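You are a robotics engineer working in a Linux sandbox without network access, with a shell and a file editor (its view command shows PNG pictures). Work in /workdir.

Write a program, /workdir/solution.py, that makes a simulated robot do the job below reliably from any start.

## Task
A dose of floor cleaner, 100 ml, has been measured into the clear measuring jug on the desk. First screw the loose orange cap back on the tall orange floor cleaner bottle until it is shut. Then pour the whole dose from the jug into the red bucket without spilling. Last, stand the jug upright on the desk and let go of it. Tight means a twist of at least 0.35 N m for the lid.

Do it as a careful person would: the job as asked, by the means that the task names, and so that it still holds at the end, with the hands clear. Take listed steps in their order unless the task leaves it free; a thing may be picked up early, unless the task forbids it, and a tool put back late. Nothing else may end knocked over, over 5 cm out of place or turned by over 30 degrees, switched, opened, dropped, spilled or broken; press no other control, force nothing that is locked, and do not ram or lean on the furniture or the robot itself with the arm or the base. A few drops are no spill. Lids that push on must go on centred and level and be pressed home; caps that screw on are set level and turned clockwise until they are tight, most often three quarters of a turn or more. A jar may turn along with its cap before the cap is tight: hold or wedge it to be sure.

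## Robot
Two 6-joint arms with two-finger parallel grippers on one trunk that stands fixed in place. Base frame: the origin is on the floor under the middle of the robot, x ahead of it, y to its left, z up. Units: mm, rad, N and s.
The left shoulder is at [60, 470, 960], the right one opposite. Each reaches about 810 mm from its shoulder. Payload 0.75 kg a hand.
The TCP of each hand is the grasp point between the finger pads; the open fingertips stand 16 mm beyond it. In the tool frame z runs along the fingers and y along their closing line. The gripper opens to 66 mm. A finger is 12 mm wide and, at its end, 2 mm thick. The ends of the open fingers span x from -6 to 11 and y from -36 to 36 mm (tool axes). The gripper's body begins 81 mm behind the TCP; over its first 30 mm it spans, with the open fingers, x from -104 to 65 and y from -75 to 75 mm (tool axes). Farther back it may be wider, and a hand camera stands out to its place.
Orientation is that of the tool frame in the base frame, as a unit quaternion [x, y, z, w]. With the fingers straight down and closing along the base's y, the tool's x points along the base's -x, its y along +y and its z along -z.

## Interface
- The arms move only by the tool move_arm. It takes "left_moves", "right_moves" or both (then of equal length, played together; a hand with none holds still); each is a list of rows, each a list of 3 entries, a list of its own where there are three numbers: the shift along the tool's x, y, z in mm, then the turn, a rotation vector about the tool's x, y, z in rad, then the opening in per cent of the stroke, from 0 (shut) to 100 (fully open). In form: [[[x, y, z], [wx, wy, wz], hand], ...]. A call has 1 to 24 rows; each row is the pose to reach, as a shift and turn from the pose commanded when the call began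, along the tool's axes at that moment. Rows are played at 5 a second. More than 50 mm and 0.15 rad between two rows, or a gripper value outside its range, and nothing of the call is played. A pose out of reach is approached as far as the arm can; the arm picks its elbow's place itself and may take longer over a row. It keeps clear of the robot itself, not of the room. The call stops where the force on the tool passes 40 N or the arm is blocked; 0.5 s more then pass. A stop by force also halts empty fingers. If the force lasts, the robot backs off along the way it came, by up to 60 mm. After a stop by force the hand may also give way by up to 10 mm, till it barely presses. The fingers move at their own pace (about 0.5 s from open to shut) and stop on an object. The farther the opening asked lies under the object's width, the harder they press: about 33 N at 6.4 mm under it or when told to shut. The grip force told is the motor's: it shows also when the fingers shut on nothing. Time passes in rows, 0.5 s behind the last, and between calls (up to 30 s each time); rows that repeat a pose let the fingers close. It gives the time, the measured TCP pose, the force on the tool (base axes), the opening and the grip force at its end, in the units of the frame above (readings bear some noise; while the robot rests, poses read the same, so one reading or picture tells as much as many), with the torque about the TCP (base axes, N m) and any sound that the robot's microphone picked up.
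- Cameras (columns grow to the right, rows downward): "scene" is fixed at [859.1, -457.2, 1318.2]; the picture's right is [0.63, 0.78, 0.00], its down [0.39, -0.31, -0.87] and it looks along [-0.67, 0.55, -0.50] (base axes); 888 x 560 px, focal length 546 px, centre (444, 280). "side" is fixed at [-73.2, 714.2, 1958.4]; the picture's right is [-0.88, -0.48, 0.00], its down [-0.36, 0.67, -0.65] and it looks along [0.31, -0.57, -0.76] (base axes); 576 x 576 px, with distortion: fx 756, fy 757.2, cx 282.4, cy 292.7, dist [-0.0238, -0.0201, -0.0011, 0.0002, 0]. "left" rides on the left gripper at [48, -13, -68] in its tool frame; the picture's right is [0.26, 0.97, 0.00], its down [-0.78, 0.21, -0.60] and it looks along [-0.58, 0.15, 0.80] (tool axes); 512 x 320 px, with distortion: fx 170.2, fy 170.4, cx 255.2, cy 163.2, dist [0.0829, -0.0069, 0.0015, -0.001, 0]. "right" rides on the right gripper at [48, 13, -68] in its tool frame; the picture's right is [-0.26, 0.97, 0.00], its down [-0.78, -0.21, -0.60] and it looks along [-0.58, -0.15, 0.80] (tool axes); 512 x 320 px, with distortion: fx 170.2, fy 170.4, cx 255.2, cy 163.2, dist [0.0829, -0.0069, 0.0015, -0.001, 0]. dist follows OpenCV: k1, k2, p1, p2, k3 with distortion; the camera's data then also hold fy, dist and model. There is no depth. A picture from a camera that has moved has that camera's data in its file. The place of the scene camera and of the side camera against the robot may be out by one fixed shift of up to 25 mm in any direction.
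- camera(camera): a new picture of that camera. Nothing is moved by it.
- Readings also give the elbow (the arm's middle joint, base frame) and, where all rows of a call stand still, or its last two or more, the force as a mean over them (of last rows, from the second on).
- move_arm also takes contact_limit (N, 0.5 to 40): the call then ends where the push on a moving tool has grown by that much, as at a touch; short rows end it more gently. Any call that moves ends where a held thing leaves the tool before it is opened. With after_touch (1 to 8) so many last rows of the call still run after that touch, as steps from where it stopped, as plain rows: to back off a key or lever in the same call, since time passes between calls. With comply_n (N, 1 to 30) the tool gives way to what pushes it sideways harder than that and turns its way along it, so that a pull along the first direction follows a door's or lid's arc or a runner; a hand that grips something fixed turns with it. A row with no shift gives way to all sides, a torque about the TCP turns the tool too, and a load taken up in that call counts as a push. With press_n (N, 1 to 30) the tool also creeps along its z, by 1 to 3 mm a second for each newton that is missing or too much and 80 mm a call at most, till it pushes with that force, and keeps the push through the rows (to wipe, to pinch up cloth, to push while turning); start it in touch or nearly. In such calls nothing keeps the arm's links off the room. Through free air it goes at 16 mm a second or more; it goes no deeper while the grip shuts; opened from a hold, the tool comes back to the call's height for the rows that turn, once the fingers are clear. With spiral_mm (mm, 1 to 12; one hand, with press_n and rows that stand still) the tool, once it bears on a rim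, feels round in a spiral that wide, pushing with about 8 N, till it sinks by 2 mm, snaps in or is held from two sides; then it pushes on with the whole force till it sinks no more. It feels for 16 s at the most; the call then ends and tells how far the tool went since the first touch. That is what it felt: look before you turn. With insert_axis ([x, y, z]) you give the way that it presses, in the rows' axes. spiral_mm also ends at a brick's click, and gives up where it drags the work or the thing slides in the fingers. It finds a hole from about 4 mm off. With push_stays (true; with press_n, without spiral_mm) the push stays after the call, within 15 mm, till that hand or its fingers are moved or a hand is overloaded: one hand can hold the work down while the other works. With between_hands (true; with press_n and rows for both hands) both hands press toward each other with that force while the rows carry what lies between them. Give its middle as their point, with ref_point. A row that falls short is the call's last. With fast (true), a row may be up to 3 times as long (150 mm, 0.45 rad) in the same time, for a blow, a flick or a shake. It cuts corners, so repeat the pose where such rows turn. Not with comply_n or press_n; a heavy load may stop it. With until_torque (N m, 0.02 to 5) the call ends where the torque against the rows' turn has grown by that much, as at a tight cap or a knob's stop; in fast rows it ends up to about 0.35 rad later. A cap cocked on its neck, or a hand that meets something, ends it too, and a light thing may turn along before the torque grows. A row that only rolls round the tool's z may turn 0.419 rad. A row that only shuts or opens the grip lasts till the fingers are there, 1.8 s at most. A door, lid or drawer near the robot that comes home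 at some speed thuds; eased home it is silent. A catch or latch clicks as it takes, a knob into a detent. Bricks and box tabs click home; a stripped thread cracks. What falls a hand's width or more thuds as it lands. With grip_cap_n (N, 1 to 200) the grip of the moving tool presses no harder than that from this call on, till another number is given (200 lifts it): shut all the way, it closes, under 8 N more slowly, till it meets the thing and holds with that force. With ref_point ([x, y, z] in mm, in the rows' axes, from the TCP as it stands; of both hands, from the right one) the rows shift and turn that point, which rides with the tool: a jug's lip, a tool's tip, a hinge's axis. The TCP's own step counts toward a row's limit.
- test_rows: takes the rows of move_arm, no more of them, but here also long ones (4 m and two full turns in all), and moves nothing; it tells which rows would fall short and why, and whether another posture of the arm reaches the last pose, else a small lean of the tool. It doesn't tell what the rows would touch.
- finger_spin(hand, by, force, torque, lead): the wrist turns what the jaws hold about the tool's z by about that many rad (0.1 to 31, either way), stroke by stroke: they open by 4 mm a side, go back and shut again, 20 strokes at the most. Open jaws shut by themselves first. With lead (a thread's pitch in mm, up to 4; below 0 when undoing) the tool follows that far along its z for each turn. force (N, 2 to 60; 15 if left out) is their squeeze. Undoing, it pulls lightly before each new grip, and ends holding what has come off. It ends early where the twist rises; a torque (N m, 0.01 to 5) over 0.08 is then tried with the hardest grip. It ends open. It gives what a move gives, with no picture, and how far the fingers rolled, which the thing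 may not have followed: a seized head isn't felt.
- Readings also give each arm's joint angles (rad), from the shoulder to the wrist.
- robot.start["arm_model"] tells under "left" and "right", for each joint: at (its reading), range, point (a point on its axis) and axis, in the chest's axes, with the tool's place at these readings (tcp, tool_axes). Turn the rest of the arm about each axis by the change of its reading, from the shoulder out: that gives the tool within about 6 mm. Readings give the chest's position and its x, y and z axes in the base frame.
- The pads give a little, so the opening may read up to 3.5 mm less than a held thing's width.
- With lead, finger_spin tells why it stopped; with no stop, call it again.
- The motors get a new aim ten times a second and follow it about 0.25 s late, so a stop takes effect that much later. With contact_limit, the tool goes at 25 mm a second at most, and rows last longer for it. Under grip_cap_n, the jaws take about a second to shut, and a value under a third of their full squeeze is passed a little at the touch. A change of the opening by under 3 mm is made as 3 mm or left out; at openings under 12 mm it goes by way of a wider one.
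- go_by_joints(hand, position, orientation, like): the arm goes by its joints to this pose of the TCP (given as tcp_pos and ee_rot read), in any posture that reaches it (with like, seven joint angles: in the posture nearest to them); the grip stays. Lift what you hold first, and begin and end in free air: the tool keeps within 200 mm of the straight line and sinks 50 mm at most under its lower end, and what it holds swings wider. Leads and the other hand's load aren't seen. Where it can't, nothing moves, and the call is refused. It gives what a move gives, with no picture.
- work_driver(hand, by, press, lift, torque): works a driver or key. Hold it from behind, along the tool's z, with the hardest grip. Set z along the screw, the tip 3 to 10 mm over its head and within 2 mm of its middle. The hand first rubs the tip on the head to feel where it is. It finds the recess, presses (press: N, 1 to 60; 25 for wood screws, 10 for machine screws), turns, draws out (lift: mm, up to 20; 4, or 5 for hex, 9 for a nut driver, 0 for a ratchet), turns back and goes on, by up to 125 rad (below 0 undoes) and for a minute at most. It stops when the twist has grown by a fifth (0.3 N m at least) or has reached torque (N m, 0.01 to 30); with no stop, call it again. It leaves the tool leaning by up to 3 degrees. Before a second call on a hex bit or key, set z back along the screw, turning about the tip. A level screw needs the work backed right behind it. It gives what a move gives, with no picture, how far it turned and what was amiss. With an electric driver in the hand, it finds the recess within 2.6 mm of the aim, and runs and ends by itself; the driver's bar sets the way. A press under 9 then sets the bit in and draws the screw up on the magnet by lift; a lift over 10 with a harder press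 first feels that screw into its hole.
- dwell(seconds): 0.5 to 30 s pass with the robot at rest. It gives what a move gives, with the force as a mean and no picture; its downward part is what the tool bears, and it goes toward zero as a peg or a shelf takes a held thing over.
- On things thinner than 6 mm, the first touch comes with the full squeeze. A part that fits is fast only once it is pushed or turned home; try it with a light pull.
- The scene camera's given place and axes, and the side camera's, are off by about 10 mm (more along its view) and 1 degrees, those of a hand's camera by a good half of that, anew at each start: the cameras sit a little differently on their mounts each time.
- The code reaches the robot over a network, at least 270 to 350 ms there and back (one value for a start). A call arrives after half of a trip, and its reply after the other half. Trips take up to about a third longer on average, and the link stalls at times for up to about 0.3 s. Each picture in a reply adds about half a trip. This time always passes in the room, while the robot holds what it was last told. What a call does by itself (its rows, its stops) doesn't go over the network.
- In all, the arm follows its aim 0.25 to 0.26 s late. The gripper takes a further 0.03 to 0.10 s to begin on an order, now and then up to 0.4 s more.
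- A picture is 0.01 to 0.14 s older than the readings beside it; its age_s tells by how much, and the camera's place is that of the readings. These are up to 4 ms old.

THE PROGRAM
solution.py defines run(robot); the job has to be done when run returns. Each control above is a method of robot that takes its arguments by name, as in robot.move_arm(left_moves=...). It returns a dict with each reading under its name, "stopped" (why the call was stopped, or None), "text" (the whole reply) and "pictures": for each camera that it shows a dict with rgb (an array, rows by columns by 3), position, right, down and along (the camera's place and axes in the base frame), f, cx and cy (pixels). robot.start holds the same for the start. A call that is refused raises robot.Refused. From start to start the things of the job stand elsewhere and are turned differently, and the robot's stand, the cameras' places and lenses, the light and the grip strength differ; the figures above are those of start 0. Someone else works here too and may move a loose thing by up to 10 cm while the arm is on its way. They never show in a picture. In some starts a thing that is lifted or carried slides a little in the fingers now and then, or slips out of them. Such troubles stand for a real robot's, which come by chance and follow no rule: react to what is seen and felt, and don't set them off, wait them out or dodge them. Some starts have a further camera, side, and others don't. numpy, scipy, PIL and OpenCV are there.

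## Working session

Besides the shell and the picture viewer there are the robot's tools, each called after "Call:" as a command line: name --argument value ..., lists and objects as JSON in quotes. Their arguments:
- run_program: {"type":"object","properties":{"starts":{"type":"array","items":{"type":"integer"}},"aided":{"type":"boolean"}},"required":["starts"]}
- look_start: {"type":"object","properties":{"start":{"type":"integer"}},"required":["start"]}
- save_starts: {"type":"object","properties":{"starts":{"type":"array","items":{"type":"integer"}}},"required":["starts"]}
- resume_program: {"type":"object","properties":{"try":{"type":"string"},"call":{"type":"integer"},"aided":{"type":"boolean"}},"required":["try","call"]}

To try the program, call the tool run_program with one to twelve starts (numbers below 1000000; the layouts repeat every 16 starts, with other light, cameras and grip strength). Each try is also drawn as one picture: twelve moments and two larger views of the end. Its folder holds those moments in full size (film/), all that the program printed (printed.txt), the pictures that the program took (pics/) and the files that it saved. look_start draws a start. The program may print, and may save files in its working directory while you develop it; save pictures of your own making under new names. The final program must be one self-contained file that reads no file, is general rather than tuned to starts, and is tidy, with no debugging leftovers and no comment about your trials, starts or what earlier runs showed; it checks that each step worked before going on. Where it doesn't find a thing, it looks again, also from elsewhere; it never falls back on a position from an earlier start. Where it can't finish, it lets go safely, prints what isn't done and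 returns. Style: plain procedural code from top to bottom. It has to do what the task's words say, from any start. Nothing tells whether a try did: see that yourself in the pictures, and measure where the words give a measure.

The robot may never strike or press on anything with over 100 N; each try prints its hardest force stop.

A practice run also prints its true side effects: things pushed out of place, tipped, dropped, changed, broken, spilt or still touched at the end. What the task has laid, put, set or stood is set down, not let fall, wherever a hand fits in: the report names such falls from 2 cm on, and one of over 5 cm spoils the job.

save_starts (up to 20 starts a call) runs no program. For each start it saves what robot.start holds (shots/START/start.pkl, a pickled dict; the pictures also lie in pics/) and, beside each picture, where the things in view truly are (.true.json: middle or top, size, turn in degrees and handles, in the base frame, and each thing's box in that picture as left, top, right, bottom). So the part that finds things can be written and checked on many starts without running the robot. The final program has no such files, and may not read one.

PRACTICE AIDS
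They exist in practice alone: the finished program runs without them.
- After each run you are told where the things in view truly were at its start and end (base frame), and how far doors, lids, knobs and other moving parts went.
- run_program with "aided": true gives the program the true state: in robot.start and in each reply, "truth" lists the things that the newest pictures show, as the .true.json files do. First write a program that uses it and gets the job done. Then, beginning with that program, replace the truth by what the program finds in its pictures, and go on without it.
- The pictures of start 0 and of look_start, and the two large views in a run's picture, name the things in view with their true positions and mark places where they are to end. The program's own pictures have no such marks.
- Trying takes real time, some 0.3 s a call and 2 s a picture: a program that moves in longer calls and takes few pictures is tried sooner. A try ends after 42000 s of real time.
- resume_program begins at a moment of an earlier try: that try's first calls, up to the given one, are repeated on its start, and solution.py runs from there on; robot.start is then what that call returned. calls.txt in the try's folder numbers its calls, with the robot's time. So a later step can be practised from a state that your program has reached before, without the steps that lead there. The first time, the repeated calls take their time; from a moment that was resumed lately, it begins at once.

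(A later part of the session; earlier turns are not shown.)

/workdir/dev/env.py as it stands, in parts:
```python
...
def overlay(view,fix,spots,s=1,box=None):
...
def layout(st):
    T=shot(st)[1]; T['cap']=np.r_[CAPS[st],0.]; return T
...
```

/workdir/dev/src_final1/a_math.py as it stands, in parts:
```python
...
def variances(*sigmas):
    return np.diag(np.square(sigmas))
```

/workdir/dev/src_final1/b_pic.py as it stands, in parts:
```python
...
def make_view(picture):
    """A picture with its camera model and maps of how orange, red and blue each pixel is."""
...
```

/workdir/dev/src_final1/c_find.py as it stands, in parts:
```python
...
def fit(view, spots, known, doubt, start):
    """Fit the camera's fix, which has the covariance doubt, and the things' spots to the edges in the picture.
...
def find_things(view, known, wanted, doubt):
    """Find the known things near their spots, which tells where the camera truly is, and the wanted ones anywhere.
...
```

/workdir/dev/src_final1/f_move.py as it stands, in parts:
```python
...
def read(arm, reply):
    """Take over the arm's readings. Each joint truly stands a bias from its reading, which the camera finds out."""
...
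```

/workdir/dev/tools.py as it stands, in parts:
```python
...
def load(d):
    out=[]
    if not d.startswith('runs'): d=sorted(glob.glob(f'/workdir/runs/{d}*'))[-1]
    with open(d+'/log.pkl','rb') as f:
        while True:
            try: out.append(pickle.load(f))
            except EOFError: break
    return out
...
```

```bash
cd /workdir && cat src/b_pic.py src/c_find.py; cat dev/env.py dev/log.py dev/wrap.py dev/pics.py dev/build.sh
```

```text
# ---------------------------------------------------------------- pictures

def make_view(picture):
    """A picture with its camera model and maps of how orange, red and blue each pixel is."""
    u, _, vt = np.linalg.svd(np.column_stack([picture['right'], picture['down'], picture['along']]))
    image = picture['rgb'].astype(np.float32)
    r, g, b = cv2.split(cv2.GaussianBlur(image, (0, 0), 0.7) + 6)
    warm, yellow, cold = (r - g) / (r + g), (g - b) / (g + b), (b - r) / (b + r)
    orange = np.clip(np.minimum((warm - 0.12) / 0.15, (yellow - 0.18) / 0.25), 0, 1)
    return dict(image=image, p=np.array(picture['position'], float), R=u @ vt,
                focal=np.array([picture['f'], picture.get('fy', picture['f'])]),
                centre=np.array([picture['cx'], picture['cy']]), dist=np.array(picture.get('dist', np.zeros(5)), float),
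                orange=orange, labelled=cv2.morphologyEx(orange, cv2.MORPH_CLOSE, np.ones((7, 7))),
                red=np.clip(np.minimum((warm - 0.2) / 0.2, (0.28 - yellow) / 0.15), 0, 1),
                blue=np.interp(cold, [-0.25, -0.05, 0.15], [0, 0.4, 1]).astype(np.float32),
                warm=np.clip((warm - 0.06) / 0.2, 0, 1), navy=-yellow, redness=1.4 * (image[..., 0] - image[..., 1]),
                dark=1 - np.sqrt(image.max(2) / 255),
                haze=np.log(b + 20) - 0.6 * np.log(r + 20), clear=np.pad(np.ones_like(r)[3:-3, 3:-3], 3))


def project(view, points):
    """Where these points lie in the picture."""
    X = (points - view['p']) @ view['R']
    depth = np.maximum(X[..., 2], 0.35 * np.hypot(X[..., 0], X[..., 1]) + 1e-6)
    x, y = X[..., 0] / depth, X[..., 1] / depth
    k1, k2, p1, p2, k3 = view['dist']
    q = np.minimum(x * x + y * y, 4)
    s = 1 + q * (k1 + q * (k2 + q * k3))
    return view['centre'] + view['focal'] * np.stack([x * s + 2 * p1 * x * y + p2 * (q + 2 * x * x),
                                                      y * s + 2 * p2 * x * y + p1 * (q + 2 * y * y)], -1)


def sample(image, uv):
    flat = uv.reshape(-1, 2).astype(np.float32)
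    block = np.resize(flat, (len(flat) // 1000 + 1, 1000, 2))
    values = cv2.remap(image, block, None, cv2.INTER_LINEAR, borderMode=cv2.BORDER_REPLICATE)
    return values.reshape((-1,) + image.shape[2:])[:len(flat)].reshape(uv.shape[:-1] + image.shape[2:])


def hidden_by(view, parts, border=3):
    """The view with whatever lies behind these convex parts marked as not clear."""
    clear = view['clear'].copy()
    for part in parts:
        cv2.fillConvexPoly(clear, cv2.convexHull(np.round(project(view, part)).astype(np.int32)), 0.0)
    return dict(view, clear=cv2.erode(clear, np.ones((2 * border + 1,) * 2)))


def normals(uv, ahead):
    along = unit(ahead - uv)
    return np.stack([along[..., 1], -along[..., 0]], -1)


def hull(view, points, n):
    """n evenly spread points on the convex outline of a solid, and their outward normals in the picture."""
    uv = project(view, points)
    k = cv2.convexHull(uv.astype(np.float32), returnPoints=False, clockwise=False)[:, 0]
    k = np.r_[k, k[0]]
    length = np.r_[0, np.cumsum(np.linalg.norm(np.diff(uv[k], axis=0), axis=1) + 1e-9)]
    s = (np.arange(n) + 0.5) / n * length[-1]
    i = np.searchsorted(length, s) - 1
    share = ((s - length[i]) / (length[i + 1] - length[i]))[:, None]
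    return points[k[i]] * (1 - share) + points[k[i + 1]] * share, normals(uv[k[i]], uv[k[i + 1]])


def outline(view, parts, n):
    """The outline of several convex parts taken together."""
    hulls = [hull(view, part, n) for part in parts]
    points, normal = np.vstack([h[0] for h in hulls]), np.vstack([h[1] for h in hulls])
    uv = project(view, points)
    depth = ((uv * normal).sum(1) - uv @ normal.T).reshape(len(uv), len(parts), n).min(2)
    outer = depth.max(1) < 0.3
    return points[outer], normal[outer]


def find_edges(view, uv, normal, span, colour):
    """The clearest step along each normal, and its weight.

    With a colour, only steps out of that colour count; 'glint' asks for a thin bright line instead."""
    t = np.arange(-span - 1.5, span + 1.51, 0.25)
    line = uv[:, None] + normal[:, None] * t[:, None]
    profile = np.atleast_3d(sample(view['redness' if colour == 'warm' else 'image'], line))
    step = np.linalg.norm(profile[:, 2:-10] - profile[:, 10:-2], axis=2)
    if colour == 'glint':
        step = (profile[:, 6:-6] - np.maximum(profile[:, :-12], profile[:, 12:])).sum(2).clip(0)
    elif colour:
        inner, outer = (np.maximum(sample(view[colour], line), sample(view[colour], line + d * normal[:, None]))
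                        for d in (-2, 2))
        step *= np.clip(3 * (inner[:, :-12] - outer[:, 12:]), 0, 1)
    t = t[6:-6]
    k, top = step.argmax(1), step.max(1)
    w = np.maximum(step - 0.7 * top[:, None], 0) * (np.abs(t - t[k][:, None]) < 2) + 1e-9
    edge = uv + normal * ((w * t).sum(1) / w.sum(1))[:, None]
    clear = (sample(view['clear'], uv) > 0.9) & (sample(view['clear'], edge) > 0.9)
    return edge, np.clip((top - 6) / 20, 0, 1) * (k > 0) * (k < len(t) - 1) * clear


# ---------------------------------------------------------------- finding the things

# Models of the things, with heights from the desk's top.
DESK = 730.0
MOUTH, NECK_TOP, CAP_SEAT = 236.0, 248.0, 231.0
CAP_HEIGHT, JUG_HEIGHT, BUCKET_HEIGHT = 24.0, 145.0, 265.0
BOTTLE_RINGS = [ring(a, MOUTH - depth, b, power) for depth, a, b, power in (
    (236, 43.5, 25.2, 2.6), (228, 48.9, 30.2, 2.6), (84, 49.2, 30.5, 2.6), (71, 47.9, 28.8, 2.6), (56, 42.2, 25.2, 2.5),
    (37, 30.1, 21.8, 2.3), (24, 22.7, 18.5, 2.1), (12, 16.5, 16.5, 2), (0, 16.5, 16.5, 2))]
HANDLE = np.array([[-r, 0, z] for r, z in ((67, 135), (73, 135), (79, 134), (85, 132), (90, 129), (94, 123), (96, 115),
                                           (97, 104), (97, 92), (97, 80), (97, 68), (97, 56), (97, 45))])
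SPOUT = np.array([[r, 0, JUG_HEIGHT] for r in (62, 65, 68)])
JUG_WALL = np.vstack([ring(47, 0), ring(58, JUG_HEIGHT)])
JUG_RIM = ring(58, JUG_HEIGHT)[6:-5]
JUG_INSIDE = np.array([[x, y, z] for x, y, z in product(range(-57, 58, 3), range(-57, 58, 3), range(4, 100, 3))
                       if np.hypot(x, y) < 47 + 0.075 * z])
DOSE = 4300  # so many of these points lie in the liquid
HEADINGS = np.radians(np.arange(0, 360, 2))
SOLIDS = dict(
    bucket=[np.vstack([ring(97, 0), ring(119, 252)]), np.vstack([ring(129.5, 252), ring(129.5, 262)])],
    bottle=[np.vstack(BOTTLE_RINGS[a:b]) for a, b in ((0, 6), (5, 8), (7, 9))],
    cap=[np.vstack([ring(19, 0), ring(19, 22), ring(17.5, CAP_HEIGHT)])],
    jug=[np.vstack([ring(46.2, 2), ring(48.4, 17.5)])])
SOLIDS['shut'] = [*SOLIDS['bottle'][:2], SOLIDS['cap'][0] + CAP_SEAT * UP]
OVAL, LOW = ('bottle', 'shut'), ('cap', 'jug')
COLOUR = dict(bucket='red', bottle='labelled', cap='orange', jug='blue', shut='labelled')
EDGE_COLOUR = dict(COLOUR, cap='warm')
ALIKE = 9  # so many neighbouring edge points err alike, and count as one
KNOWN_DOUBT, NEW_DOUBT = variances(4, 4, 0.12), variances(120, 120, 1.0)


def standing(points, spot):
    """Points of a thing's model when it stands on the desk at spot = (x, y, turn)."""
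    c, s = np.cos(spot[2]), np.sin(spot[2])
    return points @ np.array([[c, s, 0], [-s, c, 0], [0, 0, 1]]) + [spot[0], spot[1], DESK]


def solid(name, spot):
    return [standing(part, spot) for part in SOLIDS[name]]


def fill(view, name, spot, shifts):
    """For each shift of a thing from its spot: how well its colour fills just its outline, and how much is in view."""
    points, normal = outline(view, solid(name, spot), 30)
    inset = normal * np.maximum(1.8, 5 * view['focal'][0] / np.linalg.norm(points - view['p'], axis=1))[:, None]
    uv = project(view, points + shifts[:, None])
    clear, colour = sample(view['clear'], uv), view[COLOUR[name]]
    inner = (sample(colour, uv - inset) + sample(colour, uv - 2.2 * inset)) / 2
    return (clear * (inner - sample(colour, uv + inset))).mean(1), clear.mean(1)


def level_shifts(radius, step):
    steps = np.arange(-radius, radius + 1, step)
    return np.array(list(product(steps, steps, [0.0])))


def search(view, name, near, radius, turns, step):
    """The best spot for a thing within radius of near, after its score."""
    shifts, found = level_shifts(radius, step), []
    for turn in turns:
        filled, clear = fill(view, name, (*near[:2], turn), shifts)
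        score = filled / np.maximum(clear, 0.6)
        found.append((score.max(), np.r_[near[:2] + shifts[score.argmax(), :2], turn]))
    return max(found, key=itemgetter(0))


def search_desk(view, name):
    """Search all of the desk that the arms can work on."""
    turns = np.arange(8 if name in OVAL else 1) * np.pi / 8
    tiles = product(range(260, 561, 100), range(-400, 401, 100))
    spot = max((search(view, name, tile, 50, turns[::2], 7) for tile in tiles), key=itemgetter(0))[1]
    return search(view, name, spot, 12, turns, 3)


def placed(view, fix):
    """The view with its camera shifted by fix[:3] and turned by fix[3:]."""
    return dict(view, p=view['p'] + fix[:3], R=rot(fix[3:]) @ view['R'])


def edge_model(view, name, spot):
    """Model points of a thing's edges in this view, with their normals and the colour that ends there."""
    points, normal = outline(view, solid(name, spot), 50 if name in OVAL else 90)
    edges = [((points - [spot[0], spot[1], DESK]) @ rot_z(spot[2]), normal, EDGE_COLOUR[name])]
    above, rim, colour = view['p'][2] - DESK - MOUTH, None, None
    if name == 'bottle' and above > 30:
        rim = ring(15.4 if above < 160 else 16.5, MOUTH)  # from close by, the inner edge of the rim is the clearer one
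    elif name == 'jug' and np.linalg.norm(view['p'] - at_height(spot, DESK + JUG_HEIGHT)) < 230:
        rim, colour = JUG_RIM, 'glint'
    if rim is not None:
        uv = project(view, standing(rim, spot))
        edges.append((rim, normals(uv, uv + np.gradient(uv, axis=0)), colour))
    return edges


def fit(view, spots, known, doubt, start):
    """Fit the camera's fix, which has the covariance doubt, and the things' spots to the edges in the picture.

    Gives the fix, its covariance, the spots and, for each thing, the shares of its edges in view and matched."""
    names = list(spots)
    prior = np.concatenate([np.zeros(6), *spots.values()])
    doubt = block_diag(doubt, *(KNOWN_DOUBT if name in known else NEW_DOUBT for name in names))
    x = np.r_[start, prior[6:]]

    def where(x, k, points):
        return standing(points, x[6 + 3 * k:9 + 3 * k])

    def misses(x):
        camera = placed(view, x[:6])
        return np.concatenate([((project(camera, where(x, k, points)) - edge) * normal).sum(1)
                               for k, points, normal, edge in found]) / noise

    for span in (10, 7, 5, 3, 3, 3):
        seen, found, facts = placed(view, x[:6]), [], []
        for k, name in enumerate(names):
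            for points, normal, colour in edge_model(seen, name, x[6 + 3 * k:9 + 3 * k]):
                uv = project(seen, where(x, k, points))
                per_mm = view['focal'][0] / np.linalg.norm(where(x, k, points) - seen['p'], axis=1)
                edge, weight = find_edges(view, uv, normal, span, colour)
                found.append((k, points, normal, edge))
                facts.append([np.full(len(uv), k), sample(view['clear'], uv), weight,
                              np.hypot(0.15 * span, 0.5 * per_mm)])
        owner, clear, weight, noise = np.hstack(facts)
        x, left_over = solve(lambda x: misses(x) * weight, x, prior, doubt / ALIKE)
    matched = (np.abs(misses(x)) < 3.5) & (weight > 0)
    return (x[:6], ALIKE * left_over[:6, :6], {name: x[6 + 3 * k:9 + 3 * k] for k, name in enumerate(names)},
            {name: (clear[owner == k].mean(), matched[owner == k].mean()) for k, name in enumerate(names)})


def outline_match(view, points, shifts, colour):
    """For each shift of a convex solid that is seen from close by: how clearly the colour ends at its outline."""
    rim, normal = hull(view, points, 72)
    uv = project(view, rim + shifts[:, None])
    step = sample(view[colour], uv - 1.5 * normal) - sample(view[colour], uv + 1.5 * normal)
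    return (sample(view['clear'], uv) * np.sqrt(step.clip(0))).mean(1)


def find_mouth(view, points, reach=9):
    """How far the bottle's dark mouth, seen from close by, is from these points. None if it is not there."""
    rim, normal = hull(view, points, 72)
    steps, doubt, fits = np.arange(-reach, reach + 0.1, 1.5), np.eye(3) * (reach / 3) ** 2, []

    def misses(shift):
        return ((project(view, rim + shift) - edge) * normal).sum(1)

    for depth in steps[::2]:
        shifts = np.array(list(product(steps, steps, [depth]))) @ view['R'].T
        shift = shifts[outline_match(view, points, shifts, 'dark').argmax()]
        for span in (3, 2, 2):
            edge, weight = find_edges(view, project(view, rim + shift), normal, span, 'dark')
            shift = solve(lambda shift: misses(shift) * weight / (0.2 * span), shift, np.zeros(3), doubt)[0]
        fits.append((np.mean(weight * np.exp(-misses(shift) ** 2)) - 0.03 * np.sum((shift / reach) ** 2), shift))
    match, shift = max(fits, key=itemgetter(0))
    return shift if match > 0.15 else None


def find_slide(view, points, axes, colour, play):
    """How far a held solid with these axes lies below where its points have it. It may lie aside by up to play."""
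    aside = np.arange(-play, play + 0.1, 1.5)
    shifts = np.array(list(product(aside, aside, np.arange(-45.0, 15.0))))
    match = outline_match(view, points, shifts @ axes.T, colour) - ((shifts / [60, 60, 200]) ** 2).sum(1)
    return -shifts[match.argmax(), 2]


def jug_stands(view, spot):
    """Whether the empty jug's floor, which is greyer than the desk, lies flat near this spot."""
    points, normal = hull(view, standing(ring(46.2, 2), spot), 48)
    inset = normal * np.maximum(2, 6 * view['focal'][0] / np.linalg.norm(points - view['p'], axis=1))[:, None]
    uv = project(view, points + level_shifts(42, 3)[:, None])
    clear = sample(view['clear'], uv)
    greyer = sample(view['navy'], uv - inset) > sample(view['navy'], uv + inset) + 0.02
    return ((clear * greyer).sum(1) / np.maximum(clear.sum(1), 30)).max() > 0.66


def handle_votes(view, spots):
    """Votes for and against each heading of the jug, by the faint ridge of haze that its handle and spout make."""
    spot, votes = spots['jug'], 0.0
    nearer = [name for name in spots if name not in LOW and np.linalg.norm(spots[name][:2] - view['p'][:2])
              < np.linalg.norm(spot[:2] - view['p'][:2]) + 30]
    clear = hidden_by(view, [part for name in nearer for part in solid(name, spots[name])], 1)['clear']
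    clear *= 0.35 + 0.65 * hidden_by(view, [standing(JUG_WALL, spot)], 0)['clear']
    for middle in (HANDLE[:6], HANDLE[6:], SPOUT):
        points = np.array([standing(middle, (*spot[:2], turn)) for turn in HEADINGS])
        uv, scale = project(view, points), view['focal'][0] / ((points - view['p']) @ view['R'][:, 2]).clip(20)
        along = np.gradient(uv, axis=1)
        across = normals(uv, uv + along) * scale[..., None]
        slack = np.array([0.0] if middle is SPOUT else [-4.0, 0.0, 4.0])
        places = uv + np.multiply.outer(np.add.outer([0, 16, -16], slack), across)
        haze = sample(view['haze'], places)
        left, right = haze[0] - haze[1:]
        on_liquid = sample(view['blue'], places[1:]).min(0) > 0.7
        either_way = np.minimum(np.abs(left), np.abs(right)) * (left * right > 0)
        ridge = np.where(on_liquid, either_way, np.minimum(left, right))
        in_view = sample(clear, places[0]) * sample(view['clear'], places).min(0)
        weight = np.minimum(np.linalg.norm(along, axis=2) / (4 * scale), 1) * in_view
        votes = votes + (((np.clip(ridge / 0.06, 0, 1) - 0.3) * weight).sum(2) - np.abs(slack)[:, None] / 16).max(0)
    return votes


def jug_heading(votes):
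    """The heading of the jug's spout that has the most votes, and its lead over the other headings."""
    apart = wrap(HEADINGS - HEADINGS[votes.argmax()])
    weight = np.maximum(votes - votes.max() + 0.25 * np.ptp(votes), 0) * (np.abs(apart) < 0.25) + 1e-9 * (apart == 0)
    lead = votes.max() - votes[np.abs(apart) > 0.4].max()
    return wrap(HEADINGS[votes.argmax()] + apart @ weight / weight.sum()), lead


def match_things(view, known, wanted, doubt, tip):
    """Search and fit the things, with the camera at first tipped by so much. Gives a score and the fit."""
    spots, start = dict(known), np.r_[0, 0, 0, tip]
    if known:
        spread = np.sqrt(max(doubt[0, 0], doubt[1, 1]) + 200 ** 2 * max(doubt[3, 3], doubt[4, 4]) + KNOWN_DOUBT[0, 0])
        shifts = level_shifts(min(3 * spread, 75), 3)
        score = sum(fill(placed(view, start), name, spot, shifts)[0] for name, spot in known.items())
        start[:3] = -shifts[(score - 0.02 * np.sum((shifts / spread) ** 2, 1)).argmax()]
    for name in sorted(wanted, key=lambda name: name in LOW):
        tall = [part for other in spots if name in LOW and other not in LOW for part in solid(other, spots[other])]
        score, spot = search_desk(hidden_by(placed(view, start), tall, 1), name)
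        if score > 0.38:
            spots[name] = spot
    while spots:
        fix, left_over, fitted, shares = fit(view, spots, known, doubt, start)
        match = {name: matched / max(in_view, 0.2 if name in known else 0.4)
                 for name, (in_view, matched) in shares.items()}
        worst = min(match, key=match.get)
        if match[worst] > 0.4:
            score = sum(np.sqrt(matched) for _, matched in shares.values()) - 0.02 * fix @ np.linalg.solve(doubt, fix)
            return score, fix, left_over, fitted
        del spots[worst]
    return -np.inf, np.zeros(6), doubt, {}


def find_things(view, known, wanted, doubt):
    """Find the known things near their spots, which tells where the camera truly is, and the wanted ones anywhere.

    Gives the camera's fix, its covariance and the spots of the things found."""
    tips = [(0, 0, 0)]
    if doubt[3, 3] + doubt[4, 4] > 0.03 ** 2:
        tips += [(0.045, 0, 0), (-0.045, 0, 0), (0, 0.045, 0), (0, -0.045, 0)]
    return max((match_things(view, known, wanted, doubt, tip) for tip in tips), key=itemgetter(0))[1:]


import sys; sys.path.insert(0,'/workdir/dev')
from tools import *
import time
for _f in sorted(glob.glob('/workdir/src/*.py')): exec(compile(open(_f).read(),_f,'exec'))
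def shot(st):
    S=pickle.load(open(f'/workdir/shots/{st}/start.pkl','rb')); T={}
    for f in glob.glob(f'/workdir/shots/{st}/pics/*.true.json'):
        for t in json.load(open(f))['things']: T[t['name']]=t
    return S,spots_of(T.values())
def spots_of(ts):
    o={}
    for t in ts:
        k={'cleaner bottle':'bottle','measuring jug':'jug','bucket':'bucket','lid':'cap'}.get(t['name'])
        if k:
            o[k]=np.r_[t['centre'][:2],np.radians(t['yaw'])]
            if k=='jug': o[k][2]+=np.pi; o[k][:2]+=14.7*toward(o[k][2])[:2]
    return o
def overlay(view,fix,spots,s=1,box=None):
    v=placed(view,fix); im=view['image'].astype(np.uint8); off=(0,0)
    if box is not None: im=im[box[1]:box[3],box[0]:box[2]]; off=box[:2]
    im=big(im,s)
    for n,sp in spots.items():
        for pts,nr,c in edge_model(v,n,sp):
            uv=project(v,standing(pts,sp)); draw(im,uv[sample(view['clear'],uv)>.5][::2],s,off=off,dots=True)
    return im

CAPS={0:(320,-230),1:(320,-180),2:(370,-130),3:(320,-180),4:(370,-130),5:(320,-180),6:(270,-230),7:(320,-130),8:(320,-130),9:(270,-230),10:(320,-180),11:(320,-180),12:(370,-180),13:(270,-230),14:(320,-130),15:(320,-180)}
def layout(st):
    T=shot(st)[1]; T['cap']=np.r_[CAPS[st],0.]; return T
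class Fake:
    def __init__(s,L): s.start=L[0][2]; s.pic=None
    def camera(s,camera): return s.pic
def replay(run):
    """yields (i, camera name, arm (or right), truth spots) at each camera call, with arms read up to there"""
    L=load(run); rb=Fake(L); A=dict(zip(SIDE,make_arms(rb)))
    for i,(n,kw,o) in enumerate(L):
        if n=='camera':
            rb.pic=o; yield i,kw['camera'],A.get(kw['camera'],A['right']),spots_of(o.get('truth') or [])
        else:
            for a in A.values(): read(a,o)
def moves(run,a=0,b=None):
    for i,(n,kw,o) in list(enumerate(load(run)))[a:b]:
        if n=='camera': print(i,'cam',kw['camera'])
        else:
            h='left' if 'left_moves' in kw or kw.get('hand')=='left' else 'right'
            print(i,n[:4],h,o[h+'_tcp_pos'],'F',o[h+'_force'],'Tz',o[h+'_wrist_torque'][2],'w',o[h+'_gripper_width'],(o['stopped'] or '')[:40])

class Replayer:
    """a robot that answers with the logged replies, in order"""
    class Refused(Exception): pass
    def __init__(s,run): s.L=load(run); s.start=s.L[0][2]; s.n=0; s.last=s.start
    def __getattr__(s,name):
        def call(**kw):
            s.n+=1
            if s.n<len(s.L) and s.L[s.n][0]=='refused': raise s.Refused(s.L[s.n][2])
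            if s.n>=len(s.L) or s.L[s.n][0]!=name: raise StopIteration(f'diverged at {s.n} {name}')
            return s.L[s.n][2]
        return call
def cases(pat='*'):
    for f in sorted(glob.glob(f'/workdir/dev/cases/{pat}.pkl')): yield from pickle.load(open(f,'rb'))
def view_of(c): return dict(make_view(c['pic']),p=c['p'],R=c['R'],clear=c['clear'].astype(np.float32))
def story(run,a=0,b=None,what=('lid','cleaner bottle')):
    for i,(n,kw,o) in list(enumerate(load(run)))[a:b]:
        if n=='refused': print(i,'refused',o[:80]); continue
        T={t['name']:t for t in o.get('truth') or []}
        s=' '.join('%s %s y%s t%s'%(w.split()[-1][:3],str(np.round(T[w]['centre']).astype(int).tolist()).replace(' ',''),T[w].get('yaw'),T[w].get('tilt')) for w in what if w in T)
        if n=='camera': print(i,'cam',kw['camera'][0],s); continue
        h='left' if 'left_moves' in kw or kw.get('hand')=='left' else 'right'
        print(i,h[0].upper()+str(len(kw.get(h+'_moves',[]))),*[str(np.round(o[h+k]).astype(int).tolist()).replace(' ','') for k in ('_tcp_pos','_force')],'q2 %.2f'%o[h+'_joint angles'][3],'w%.0f'%o[h+'_gripper_width'],'STOP' if o['stopped'] else '',s)
import pickle
class Log:
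    def __init__(self, robot):
        self.r = robot; self.start = robot.start; self.Refused = robot.Refused; self.n = 0; self.last = robot.start
        self.f = open('log.pkl', 'wb'); pickle.dump(('start', {}, robot.start), self.f)
    def __getattr__(self, name):
        fn = getattr(self.r, name)
        def call(**kw):
            try: out = fn(**kw)
            except self.Refused as e: pickle.dump(('refused', kw, str(e)), self.f); self.n += 1; raise
            self.n += 1
            if name != 'camera': self.last = out
            if name != 'camera' and (out.get('stopped') and 'torque grew' not in out['stopped'] or 'out of reach' in out['text']): print(' !%d' % self.n, (out.get('stopped') or ': reach').split(': ')[1][:22], end=';')
            pickle.dump((name, kw, out), self.f); self.f.flush()
            return out
        return call
_run, _feel, _blue, _stroke, _hook, _grasp = run, feel_down, check_jug, stroke, hook_cap, grasp
AH = []
def tru(arm):
    return {t['name'].split()[-1]: t for t in arm['robot'].last.get('truth') or []}
def hook_cap(right, R, ahead, neck):
    AH[:] = [ahead]; ok = _hook(right, R, ahead, neck); AH.clear(); print(' hook', ok, '#%d' % right['robot'].n); return ok
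def feel_down(arm, lowest):
    r = _feel(arm, lowest); o = ' f%s%.0f' % ('' if r else '-no', arm['p'][2] - lowest)
    if AH and 'truth' in arm['robot'].start:
        T = {t['name'].split()[-1]: t for t in arm['robot'].r.camera(camera='right').get('truth') or []}
        if 'lid' in T and 'bottle' in T:
            c = np.array(T['lid']['centre']); d = c - T['bottle']['centre']
            o += ' u%.0f s%.0f z%.0f t%d' % (d @ AH[0], d @ np.cross(UP, AH[0]), c[2], T['lid'].get('tilt', -1))
    print(o, end=';'); return r
def check_jug(left):
    b = _blue(left); print(' %d/%.3f' % b, end=''); return b
def stroke(right, rest, turn):
    r = _stroke(right, rest, turn); print(' %.2f%s' % (r[0], '!' * r[1]), end=''); return r
def grasp(arm, name, width):
    try: _grasp(arm, name, width)
    finally: print(' %s#%d w%.1f' % (name, arm['robot'].n, arm['width']), end=';')
def run(robot): _run(Log(robot))
# pics.py RUN name... : sheet of a try's own pictures
import sys,cv2,json,numpy as np
run=sys.argv[1]; ims=[]
for n in sys.argv[2:]:
    im=cv2.imread(f'{run}/pics/{n}.png'); im=cv2.resize(im,(400,250),interpolation=cv2.INTER_AREA); cv2.putText(im,n,(3,243),0,.6,(0,255,255),2); ims.append(im)
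while len(ims)%4: ims.append(ims[0]*0)
cv2.imwrite('dev/v.png',np.vstack([np.hstack(ims[i:i+4]) for i in range(0,len(ims),4)]))
#!/bin/sh
cd /workdir && cat $(for f in src/*.py; do echo $f; done) "$@" > solution.py && python3 -m py_compile solution.py && rm -rf __pycache__
```

```bash
cd /workdir && ls runs/042_start5007/ runs/042_start5007/pics | tail -50; cat runs/042_start5007/printed.txt; cat runs/042_start5007/pics/222_left.json; python3 dev/pics.py runs/042_start5007 216_left 218_left 222_left $(ls runs/042_start5007/pics | grep _left.png | tail -1 | sed s/.png//)
```

```text
244_left.json
244_left.png
251_side.json
251_side.png
252_scene.json
252_scene.png
254_right.json
254_right.png
256_right.json
256_right.png
259_left.json
259_left.png
262_left.json
262_left.png
265_scene.json
265_scene.png
266_left.json
266_left.png
273_side.json
273_side.png
274_scene.json
274_scene.png
276_right.json
276_right.png
278_right.json
278_right.png
281_left.json
281_left.png
283_left.json
283_left.png
287_scene.json
287_scene.png
288_left.json
288_left.png
295_side.json
295_side.png
296_scene.json
296_scene.png
298_right.json
298_right.png
300_right.json
300_right.png
303_left.json
303_left.png
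305_left.json
305_left.png
309_scene.json
309_scene.png
310_left.json
310_left.png
Trouble in pouring the dose: the jug is not where it was.
Trouble in pouring the dose: the jug is not where it was.
Trouble in pouring the dose: the jug is not where it was.
Trouble in pouring the dose: the jug is not where it was.
Trouble in pouring the dose: the jug is not where it was.
Not done: pouring the dose; standing the jug on the desk
{"position": [238.6, 26.2, 1000.5], "right": [0.4497, 0.893, 0.0182], "down": [0.5619, -0.2986, 0.7715], "along": [0.6944, -0.3367, -0.636], "f": 170.2, "cx": 255.2, "cy": 163.2, "fy": 170.4, "dist": [0.0829, -0.0069, 0.0015, -0.001, 0], "model": "radial", "age_s": 0.043}
```

View /workdir/dev/v.png

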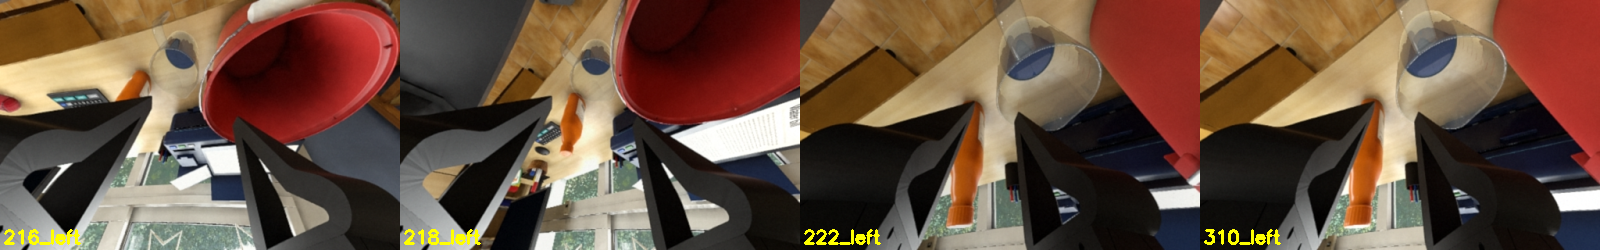

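```bash
cd /workdir && cat > /tmp/t1.py <<'E'
exec(open('/workdir/dev/env.py').read())
from PIL import Image
def pic(run,n):
    d=json.load(open(f'{run}/pics/{n}.json')); d['rgb']=np.array(Image.open(f'{run}/pics/{n}.png').convert('RGB')); return d
T=layout(15); print(T)
known=dict(bucket=T['bucket'],jug=T['jug'],shut=T['bottle'])
ims=[]
for n in ('222_left','310_left'):
    v=make_view(pic('runs/042_start5007',n))
    doubt=variances(15,15,15,.04,.04,.04)
    fix,left,sp=find_things(v,known,(),doubt); print(fix.round(3),sp)
    f,l,s,sh=fit(v,known,known,doubt,fix); print(f.round(3),s,sh)
    ims.append(overlay(v,f,s,3,(150,0,450,220)))
cv2.imwrite('dev/v.png',np.hstack(ims)[...,::-1])
E
python3 /tmp/t1.py; cat runs/042_start5007/calls.txt | sed -n 205,232p | cut -c1-200
```

```text
{'bottle': array([ 413.  , -154.  ,    0.98]), 'jug': array([359.7 ,  40.  ,   6.28]), 'bucket': array([400.  , 240.  ,  -1.57]), 'cap': array([ 320., -180.,    0.])}
[ 3.52  9.99  6.24  0.03  0.   -0.03] {'bucket': array([398.04, 240.21,  -1.55]), 'jug': array([361.41,  39.08,   6.28])}
[ 0.32 11.65  6.61  0.03  0.   -0.05] {'bucket': array([399.  , 239.25,  -1.61]), 'jug': array([358.64,  38.59,   6.26]), 'shut': array([ 415.04, -152.67,    1.04])} {'bucket': (np.float64(0.10909090909090909), np.float64(0.10303030303030303)), 'jug': (np.float64(1.0), np.float64(0.5496688741721855)), 'shut': (np.float64(1.0), np.float64(0.13114754098360656))}
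[ 4.56 13.16  3.15  0.02 -0.   -0.04] {'bucket': array([397.77, 239.79,  -1.54]), 'jug': array([361.61,  39.27,   6.27])}
[ 6.22 12.33  2.98  0.02 -0.   -0.03] {'bucket': array([397.17, 240.51,  -1.56]), 'jug': array([363.23,  39.45,   6.25]), 'shut': array([ 411.86, -154.84,    1.03])} {'bucket': (np.float64(0.10179640718562874), np.float64(0.08383233532934131)), 'jug': (np.float64(1.0), np.float64(0.6556291390728477)), 'shut': (np.float64(1.0), np.float64(0.08943089430894309))}
205 395.3 s move_arm
206 395.7 s camera
207 399.0 s move_arm
208 399.4 s camera
209 402.0 s move_arm
210 405.5 s move_arm
211 405.9 s camera
212 406.5 s camera
213 408.5 s move_arm
214 410.2 s move_arm
215 411.9 s move_arm
216 417.6 s move_arm
217 419.2 s move_arm
218 421.1 s move_arm
219 421.5 s camera
220 422.5 s camera
221 427.3 s move_arm
222 427.6 s camera
223 431.2 s move_arm
224 431.6 s camera
225 437.1 s move_arm
226 442.4 s move_arm
227 442.8 s camera
228 445.9 s move_arm
229 446.3 s camera
230 448.8 s move_arm
231 452.5 s move_arm
232 452.9 s camera
```

View /workdir/dev/v.png

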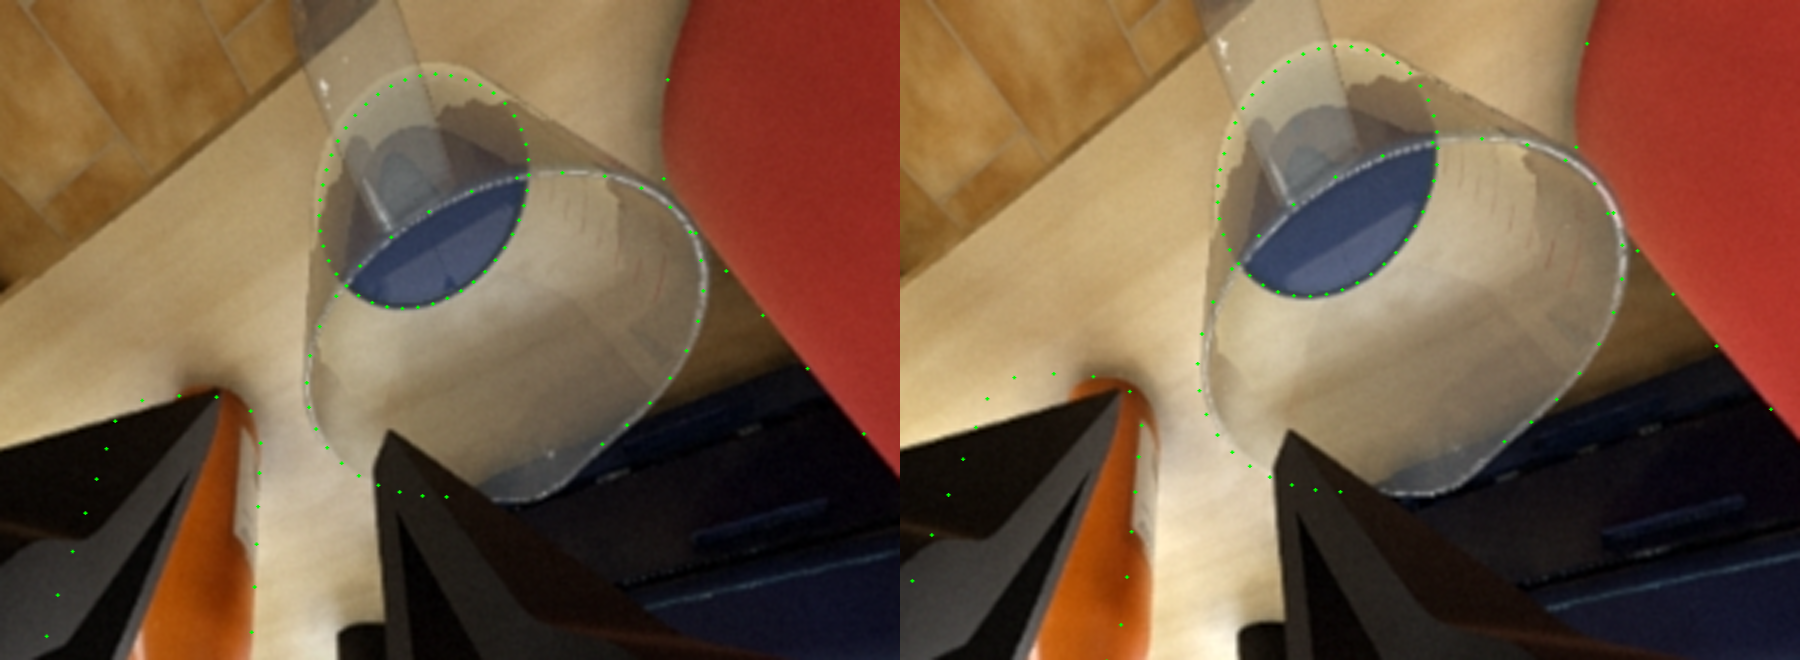

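```bash
cd /workdir && dev/build.sh dev/log.py dev/wrap.py && cat dev/trace.py && cat dev/plantest.py && cat src/d_kin.py src/a_math.py
```

```text
# usage: trace.py RUN 'python code' : replays a run through its own code (NEW=1: current src) after exec-ing the hook code
exec(open('/workdir/dev/env.py').read())
RUN=sys.argv[1].rstrip('/')
if not os.environ.get('NEW'): exec(open(RUN+'/solution.py').read().split('import pickle\n')[0])
RB=Replayer(RUN)
def T():
    for n,kw,o in RB.L[RB.n::-1]:
        if n!='refused' and o.get('truth'): 
            t=spots_of(o['truth']); t['shut']=t.get('bottle'); return t
def looks(a=0,b=1e9,show=False):
    global look,find_things
    _l,_f=look,find_things
    def find_things(view,known,wanted,doubt):
        r=_f(view,known,wanted,doubt); LAST[:]=[view,known,r]; return r
    def look(arm,needed=None,wanted=(),adrift=1.0):
        try: return _l(arm,needed,wanted,adrift)
        finally:
            view,known,(f,_,s)=LAST; t=T()
            if a<=RB.n<=b:
                print(RB.n,arm['hand'][0],needed or '','fix',f[:3].round().astype(int),(f[3:]*1e3).round().astype(int),'b',(arm['bias']*1e3).round().astype(int),' '.join(n[:3]+(str((arm['things'][n]-t[n])[:2].round().astype(int)) if t.get(n) is not None else '')+('%.2f'%wrap(arm['things'][n][2]-t[n][2]) if n=='jug' and n in t else '') for n in s))
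                im=overlay(view,f,s); w=placed(view,f)
                for n in known:
                    if n not in s: draw(im,project(w,outline(w,solid(n,known[n]),30)[0]),1,(255,0,255),dots=True)
                cv2.putText(im,str(RB.n),(4,310),0,.7,(255,255,0),2); IMS.append(im)
            if RB.n>=b: raise StopIteration('past')
LAST=[]; IMS=[]
exec(sys.argv[2])
import io,contextlib
try: run(RB)
except (StopIteration,RuntimeError) as e: print('end:',e)
if IMS: sheet(IMS[-12:],3)
exec(open('/workdir/dev/env.py').read())
for st in range(16):
  try:
    T=layout(st); t=time.time()
    if st==6: r=plan_jug_shift(T); print(r[0],r[2]['shift'],r[2]['pours'],time.time()-t); T['jug']+=r[2]['shift']
    g0,_,sh=plan_bottle_shift(T); gs=plan_pinch(T,'bottle',NECK_GRIP,BOTTLE_LEANS,sh); pp=(at_height(T['bottle'],DESK+NECK_GRIP),gs[2]); qq=inverse('right',[shifted(pp,T['bottle'],k*sh,18) for k in (0,1)])[:,2].min(); T=dict(T,bottle=T['bottle']+sh)
    gc,_,R=plan_cap(T)
    g,c,p=plan_hold({('shut' if k=='bottle' else k):v for k,v in T.items()},'shut'); ask=abs(wrap(2*(p['azimuth']-T['bottle'][2])))/2
    o='%2d room %.0f cap %2.0f lean %4.1f sh %s pinch %.0f/%.1f q%.2f spare %.0f hold %.0f az %.0f ask %.0f dip %.2f roll %.0f mid %.1f |'%(st,g0,gc,-R[2,0],(sh*[1,1,57]).round().astype(int),gs[0],gs[2][2,0],qq,spare_reach(T['bottle']),g,np.degrees(p['azimuth']),np.degrees(ask),p['dip'],p['roll'],p['middle'])
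    del T['cap']
    gj,_,g=plan_jug(T); gp,c,(carry,pour)=plan_pour(T,g)
    P=inverse('left',jug_poses(g,carry+pour))
    print(o,'pours %.0f R20 %.2f gap %.0f %.0f'%(np.degrees(g['pours']),g['R'][2,0],gj,gp),'room %.2f q%.2f'%(joint_room(P),P[:,2].min()),'%.1fs'%(time.time()-t))
  except Failed as e: print(o,e)
# ---------------------------------------------------------------- the arms' geometry

SIDE = {'right': 1, 'left': -1}
UPPER_ARM, FOREARM, HAND, CRANK = 305.9, 300.0, 199.7, 0.196
LOWEST = np.array([-3.054, -1.815, CRANK, -3.054, 0.15, -3.054])
HIGHEST = np.array([3.054, 1.221, 3.106, 3.054, 2.199, 3.054])
BENT = np.array([0, 0, 0.3, 0, 0, 0])  # a straighter elbow cannot be steered finely


def shoulder(hand):
    return np.array([60.0, -470.0 * SIDE[hand], 960.0])


def links(hand, q):
    """Elbow, wrist and tool axes for one or many sets of six joint angles."""
    q0, q1, q2, q3, q4, q5 = (q * [SIDE[hand], 1, 1, SIDE[hand], 1, SIDE[hand]]).T
    elbow = shoulder(hand) + UPPER_ARM * (rot_z(q0) @ rot_y(q1 + CRANK))[..., 2]
    forearm = rot_z(q0) @ rot_y(q1 + q2)
    return elbow, elbow + FOREARM * forearm[..., 2], forearm @ rot_z(q3) @ rot_y(q4) @ rot_z(q5)


def forward(hand, q):
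    _, wrist, R = links(hand, q)
    return wrist + HAND * R[..., 2], R


def inverse(hand, poses):
    """Joint angles for a row of poses, with the elbow up and the wrist bent down. Too far overstretches the elbow."""
    p, R = np.array([pose[0] for pose in poses], float), np.array([pose[1] for pose in poses])
    d = p - HAND * R[..., 2] - shoulder(hand)
    cosine = ((d ** 2).sum(1) - UPPER_ARM ** 2 - FOREARM ** 2) / (2 * UPPER_ARM * FOREARM)
    bend = np.where(cosine < 1, np.arccos(np.clip(cosine, -1, 1)), 1 - cosine)
    q0 = heading(d)
    q1 = np.arctan2(np.hypot(d[:, 0], d[:, 1]), d[:, 2]) - CRANK
    q1 -= np.arctan2(FOREARM * np.sin(bend), UPPER_ARM + FOREARM * np.cos(bend))
    M = (rot_z(q0) @ rot_y(q1 + bend + CRANK)).transpose(0, 2, 1) @ R
    q3, q4, q5 = heading(M[:, :, 2]), np.arccos(np.clip(M[:, 2, 2], -1, 1)), heading(M[:, 2] * [-1, 1, 1])
    return np.column_stack([SIDE[hand] * q0, q1, bend + CRANK, SIDE[hand] * q3, q4, SIDE[hand] * q5])


def hand_down(yaw, lean=0.0):
    """Tool axes with the fingers down and leaning toward the heading yaw; the camera is on the other side."""
    return rot_z(yaw) @ rot_y(np.pi - lean)


def line(poses, step=20.0, turn=0.1):
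    """Poses at short steps along straight lines through the given ones."""
    out = [poses[0]]
    for (p0, R0), (p1, R1) in zip(poses, poses[1:]):
        w = rot_vector(R0.T @ R1)
        n = int(np.ceil(max(np.linalg.norm(p1 - p0) / step, np.linalg.norm(w) / turn, 1)))
        shares = np.arange(1, n + 1)[:, None] / n
        out += zip(p0 + (p1 - p0) * shares, R0 @ rot(w * shares))
    return out


def joint_line(postures, turn=0.1):
    """Joint angles at short steps along straight lines through the given ones."""
    out = [postures[0]]
    for a, b in zip(postures, postures[1:]):
        n = int(np.linalg.norm((b - a) * [1.6, 1.6, 1.4, 1, 1, 1]) / turn) + 1
        out += list(np.linspace(a, b, n + 1)[1:])
    return np.array(out)


def hand_balls(width):
    """Balls (x, y, z, radius in tool axes) that cover the gripper; the first FINGER_BALLS are its fingers."""
    h = width / 2
    fingers = [(4, h + 2, 8, 6), (3, h + 6, -10, 13), (12, h + 12, -32, 15), (-8, h + 12, -32, 15)]
    body = [(14, h + 15, -57, 18), (-14, h + 15, -57, 18), (0, 57, -90, 23), (0, 22, -92, 26), (52, 10, -80, 18)]
    pairs = [(x, s * y, z, r) for x, y, z, r in fingers + body for s in (-1, 1)]
    return np.array(pairs + [(-88, 0, -118, 31), (-48, 0, -125, 23), (0, 0, -125, 38), (0, 0, -165, 36)], float)


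FINGER_BALLS = 8


def place_balls(hand, path, balls):
    """Centres (pose, ball, xyz) and radii of the tool's balls and of the forearm along a joint path."""
    elbow, wrist, R = links(hand, np.atleast_2d(path))
    on_tool = wrist[:, None] + (balls[:, :3] + HAND * UP) @ R.transpose(0, 2, 1)
    on_forearm = wrist[:, None] + (elbow - wrist)[:, None] * np.linspace(0, 1, 8)[:, None]
    return np.concatenate([on_tool, on_forearm], 1), np.r_[balls[:, 3], np.full(8, 38.0)]


def joint_room(path):
    """How far a joint path keeps from the joints' ends and the wrist from the shoulder's axis; negative if it jumps."""
    ends = np.minimum(path - LOWEST - BENT, HIGHEST - path)
    outward = np.sin(path[:, 1] + CRANK) + np.sin(path[:, 1] + path[:, 2])
    return min(ends.min(), outward.min() - 0.25, 0.8 - np.abs(np.diff(path, axis=0)).max(initial=0))


def stretch(path):
    """How far the elbow straightens into the range where its friction reads as a large force."""
    return max(0.0, 1.2 - path[:, 2].min())


def within_reach(hand, pose, bias=0.0, margin=0.0):
    """The pose, with the tool tipped outward as little as it takes for the arm to get there."""
    p, R = pose
    axis = np.cross(R[:, 2], toward(heading(p - shoulder(hand))))
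    for angle in np.arange(0, 0.5, 0.01):
        if joint_room(inverse(hand, [(p, rot(angle * axis) @ R)]) - bias) > margin:
            return p, rot(angle * axis) @ R
    raise Failed('a pose is out of reach')


"""Screw the cap on the cleaner bottle, pour the jug into the bucket and stand the jug back on the desk.

Lengths are in mm and angles in rad. A pose is a pair (position, rotation matrix) in the base frame.
"""
from itertools import product
from operator import itemgetter

import cv2
import numpy as np
from scipy.linalg import block_diag
from scipy.spatial.distance import cdist
from scipy.spatial.transform import Rotation

UP = np.array([0.0, 0.0, 1.0])


class Failed(Exception):
    """A step went wrong in a way that it cannot put right by itself."""


# ---------------------------------------------------------------- small geometry

def unit(v):
    return np.asarray(v, float) / np.maximum(np.linalg.norm(v, axis=-1, keepdims=True), 1e-9)


def wrap(angle):
    return (angle + np.pi) % (2 * np.pi) - np.pi


def heading(v):
    return np.arctan2(v[..., 1], v[..., 0])


def toward(angle):
    return np.array([np.cos(angle), np.sin(angle), 0.0])


def at_height(p, z):
    return np.array([p[0], p[1], z], float)


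def rot(vector):
    return Rotation.from_rotvec(vector).as_matrix()


def rot_vector(R):
    return Rotation.from_matrix(R).as_rotvec()


def rot_y(angle):
    return rot(np.multiply.outer(angle, [0.0, 1.0, 0.0]))


def rot_z(angle):
    return rot(np.multiply.outer(angle, UP))


def ring(a, z, b=None, power=2.0, n=72):
    """Points of a level circle, or of a rounded oval with half axes a and b."""
    t = np.arange(n) * 2 * np.pi / n
    r = (np.abs(np.cos(t)) ** power + np.abs(np.sin(t)) ** power) ** (-1 / power)
    return np.column_stack([a * r * np.cos(t), (b or a) * r * np.sin(t), np.full(n, float(z))])


def solve(residual, x, prior, doubt):
    """Robust Gauss-Newton fit from x, with a prior of covariance doubt; residuals are in units of their noise.

    Gives the fit and its covariance."""
    root = np.linalg.cholesky(doubt)
    for _ in range(3):
        r = residual(x)
        J = np.column_stack([(residual(x + 1e-3 * d) - r) * 1e3 for d in root.T])
        w = 1 / (1 + (r / 2) ** 2)
        gain = root @ np.linalg.inv(J.T @ (J * w[:, None]) + np.eye(len(x)))
        x = x - gain @ (J.T @ (w * r) + np.linalg.solve(root, x - prior))
    return x, gain @ root.T


def variances(*sigmas):
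    return np.diag(np.square(sigmas))
```

Call:
run_program --starts '[5007]'

```text
start 5007: the program ran to its end; ended at 542 s after 279 calls; force stops 0; side effects: none; picture: runs/043_start5007/film.png
truly, at the start (base frame, mm): cleaner bottle middle [413.0, -154.0, 854.0], turned 56.0 degrees; measuring jug middle [345.0, 40.0, 802.0], turned 180.0 degrees; bucket middle [400.0, 240.0, 862.0], turned -90.0 degrees; office desk top [400.0, 80.0, 730.0], turned -90.0 degrees; bucket handle middle [276.0, 240.0, 968.0], turned to 93.0 degrees (shut 93.0, open -93.0); keyboard print key middle [431.0, -474.0, 746.0], slid to -0.0 (shut 0.0, open 2.0); keyboard mail key middle [428.0, -526.0, 746.0], slid to -0.0 (shut 0.0, open 2.0); keyboard save key middle [435.0, -422.0, 746.0], slid to -0.0 (shut 0.0, open 2.0); keyboard m key middle [457.0, -477.0, 746.0], slid to -0.0 (shut 0.0, open 2.0); keyboard n key middle [458.0, -458.0, 746.0], slid to -0.0 (shut 0.0, open 2.0); keyboard back key middle [455.0, -506.0, 746.0], slid to -0.0 (shut 0.0, open 2.0); keyboard b key middle [460.0, -439.0, 746.0], slid to -0.0 (shut 0.0, open 2.0); keyboard enter key middle [453.0, -534.0, 746.0], slid to -0.0 (shut 0.0, open 2.0); keyboard v key middle [461.0, -420.0, 746.0], slid to -0.0 (shut 0.0, open 2.0); keyboard space key middle [438.0, -370.0, 746.0], slid to -0.0 (shut 0.0, open 2.0); keyboard j key middle [476.0, -474.0, 746.0], slid to -0.0 (shut 0.0, open 2.0)
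truly, at the end (base frame, mm): cleaner bottle middle [427.0, -143.0, 854.0], turned -33.0 degrees; measuring jug middle [348.0, 41.0, 802.0], turned 178.0 degrees; bucket middle [400.0, 240.0, 862.0], turned -90.0 degrees; office desk top [400.0, 80.0, 730.0], turned -90.0 degrees; bucket handle middle [276.0, 240.0, 968.0], turned to 93.0 degrees (shut 93.0, open -93.0); lid middle [427.0, -143.0, 970.0], turned 73.0 degrees
truly, parts that move: bucket handle turns from 93 (shut) to -93 (open) degrees: 93 at the start, 93 to 93 on the way, 93 at the end; keyboard print key slides from 0 (shut) to 2 (open) mm: -0 at the start, -0 to -0 on the way, -0 at the end; keyboard mail key slides from 0 (shut) to 2 (open) mm: -0 at the start, -0 to -0 on the way, -0 at the end; keyboard save key slides from 0 (shut) to 2 (open) mm: -0 at the start, -0 to -0 on the way, -0 at the end; keyboard m key slides from 0 (shut) to 2 (open) mm: -0 at the start, -0 to -0 on the way, -0 at the end; keyboard n key slides from 0 (shut) to 2 (open) mm: -0 at the start, -0 to -0 on the way, -0 at the end; keyboard back key slides from 0 (shut) to 2 (open) mm: -0 at the start, -0 to -0 on the way, -0 at the end; keyboard b key slides from 0 (shut) to 2 (open) mm: -0 at the start, -0 to -0 on the way, -0 at the end
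 bottle#20 w34.2; f13; cap#64 w38.4; f12; f10; hook True #104
 2.40 2.35 0.18!Trouble in pouring the dose: the jug is not where it was.
 jug#220 w3.8; -8/-0.003 -9/0.000 -6/-0.001 -3/-0.011 -1/-0.035 9/-0.061 f12;The cap is tight, the dose is in the bucket and the jug stands on the desk.
```

```bash
cd /workdir && python3 dev/trace.py runs/043_start5007 'looks(180,225)'
```

```text
Traceback (most recent call last):
  File "/workdir/dev/trace.py", line 29, in <module>
    try: run(RB)
         ~~~^^^^
  File "<string>", line 1512, in run
  File "<string>", line 1441, in pour_dose
  File "<string>", line 1168, in survey
  File "/workdir/dev/trace.py", line 20, in look
    print(RB.n,arm['hand'][0],needed or '','fix',f[:3].round().astype(int),(f[3:]*1e3).round().astype(int),'b',(arm['bias']*1e3).round().astype(int),' '.join(n[:3]+(str((arm['things'][n]-t[n])[:2].round().astype(int)) if t.get(n) is not None else '')+('%.2f'%wrap(arm['things'][n][2]-t[n][2]) if n=='jug' and n in t else '') for n in s))
                                                                                                                                                     ~~~~~~~~^^^^^^^^^^^^^^^^^^^^^^^^^^^^^^^^^^^^^^^^^^^^^^^^^^^^^^^^^^^^^^^^^^^^^^^^^^^^^^^^^^^^^^^^^^^^^^^^^^^^^^^^^^^^^^^^^^^^^^^^^^^^^^^^^^^^^^^^^^^^^^^^^^^^^^^^^^^^^^^^^^^^^^^^^^^^^^^^^^^
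  File "/workdir/dev/trace.py", line 20, in <genexpr>
    print(RB.n,arm['hand'][0],needed or '','fix',f[:3].round().astype(int),(f[3:]*1e3).round().astype(int),'b',(arm['bias']*1e3).round().astype(int),' '.join(n[:3]+(str((arm['things'][n]-t[n])[:2].round().astype(int)) if t.get(n) is not None else '')+('%.2f'%wrap(arm['things'][n][2]-t[n][2]) if n=='jug' and n in t else '') for n in s))
                                                                                                                                                                                                                             ^^^^^
AttributeError: 'NoneType' object has no attribute 'get'
```

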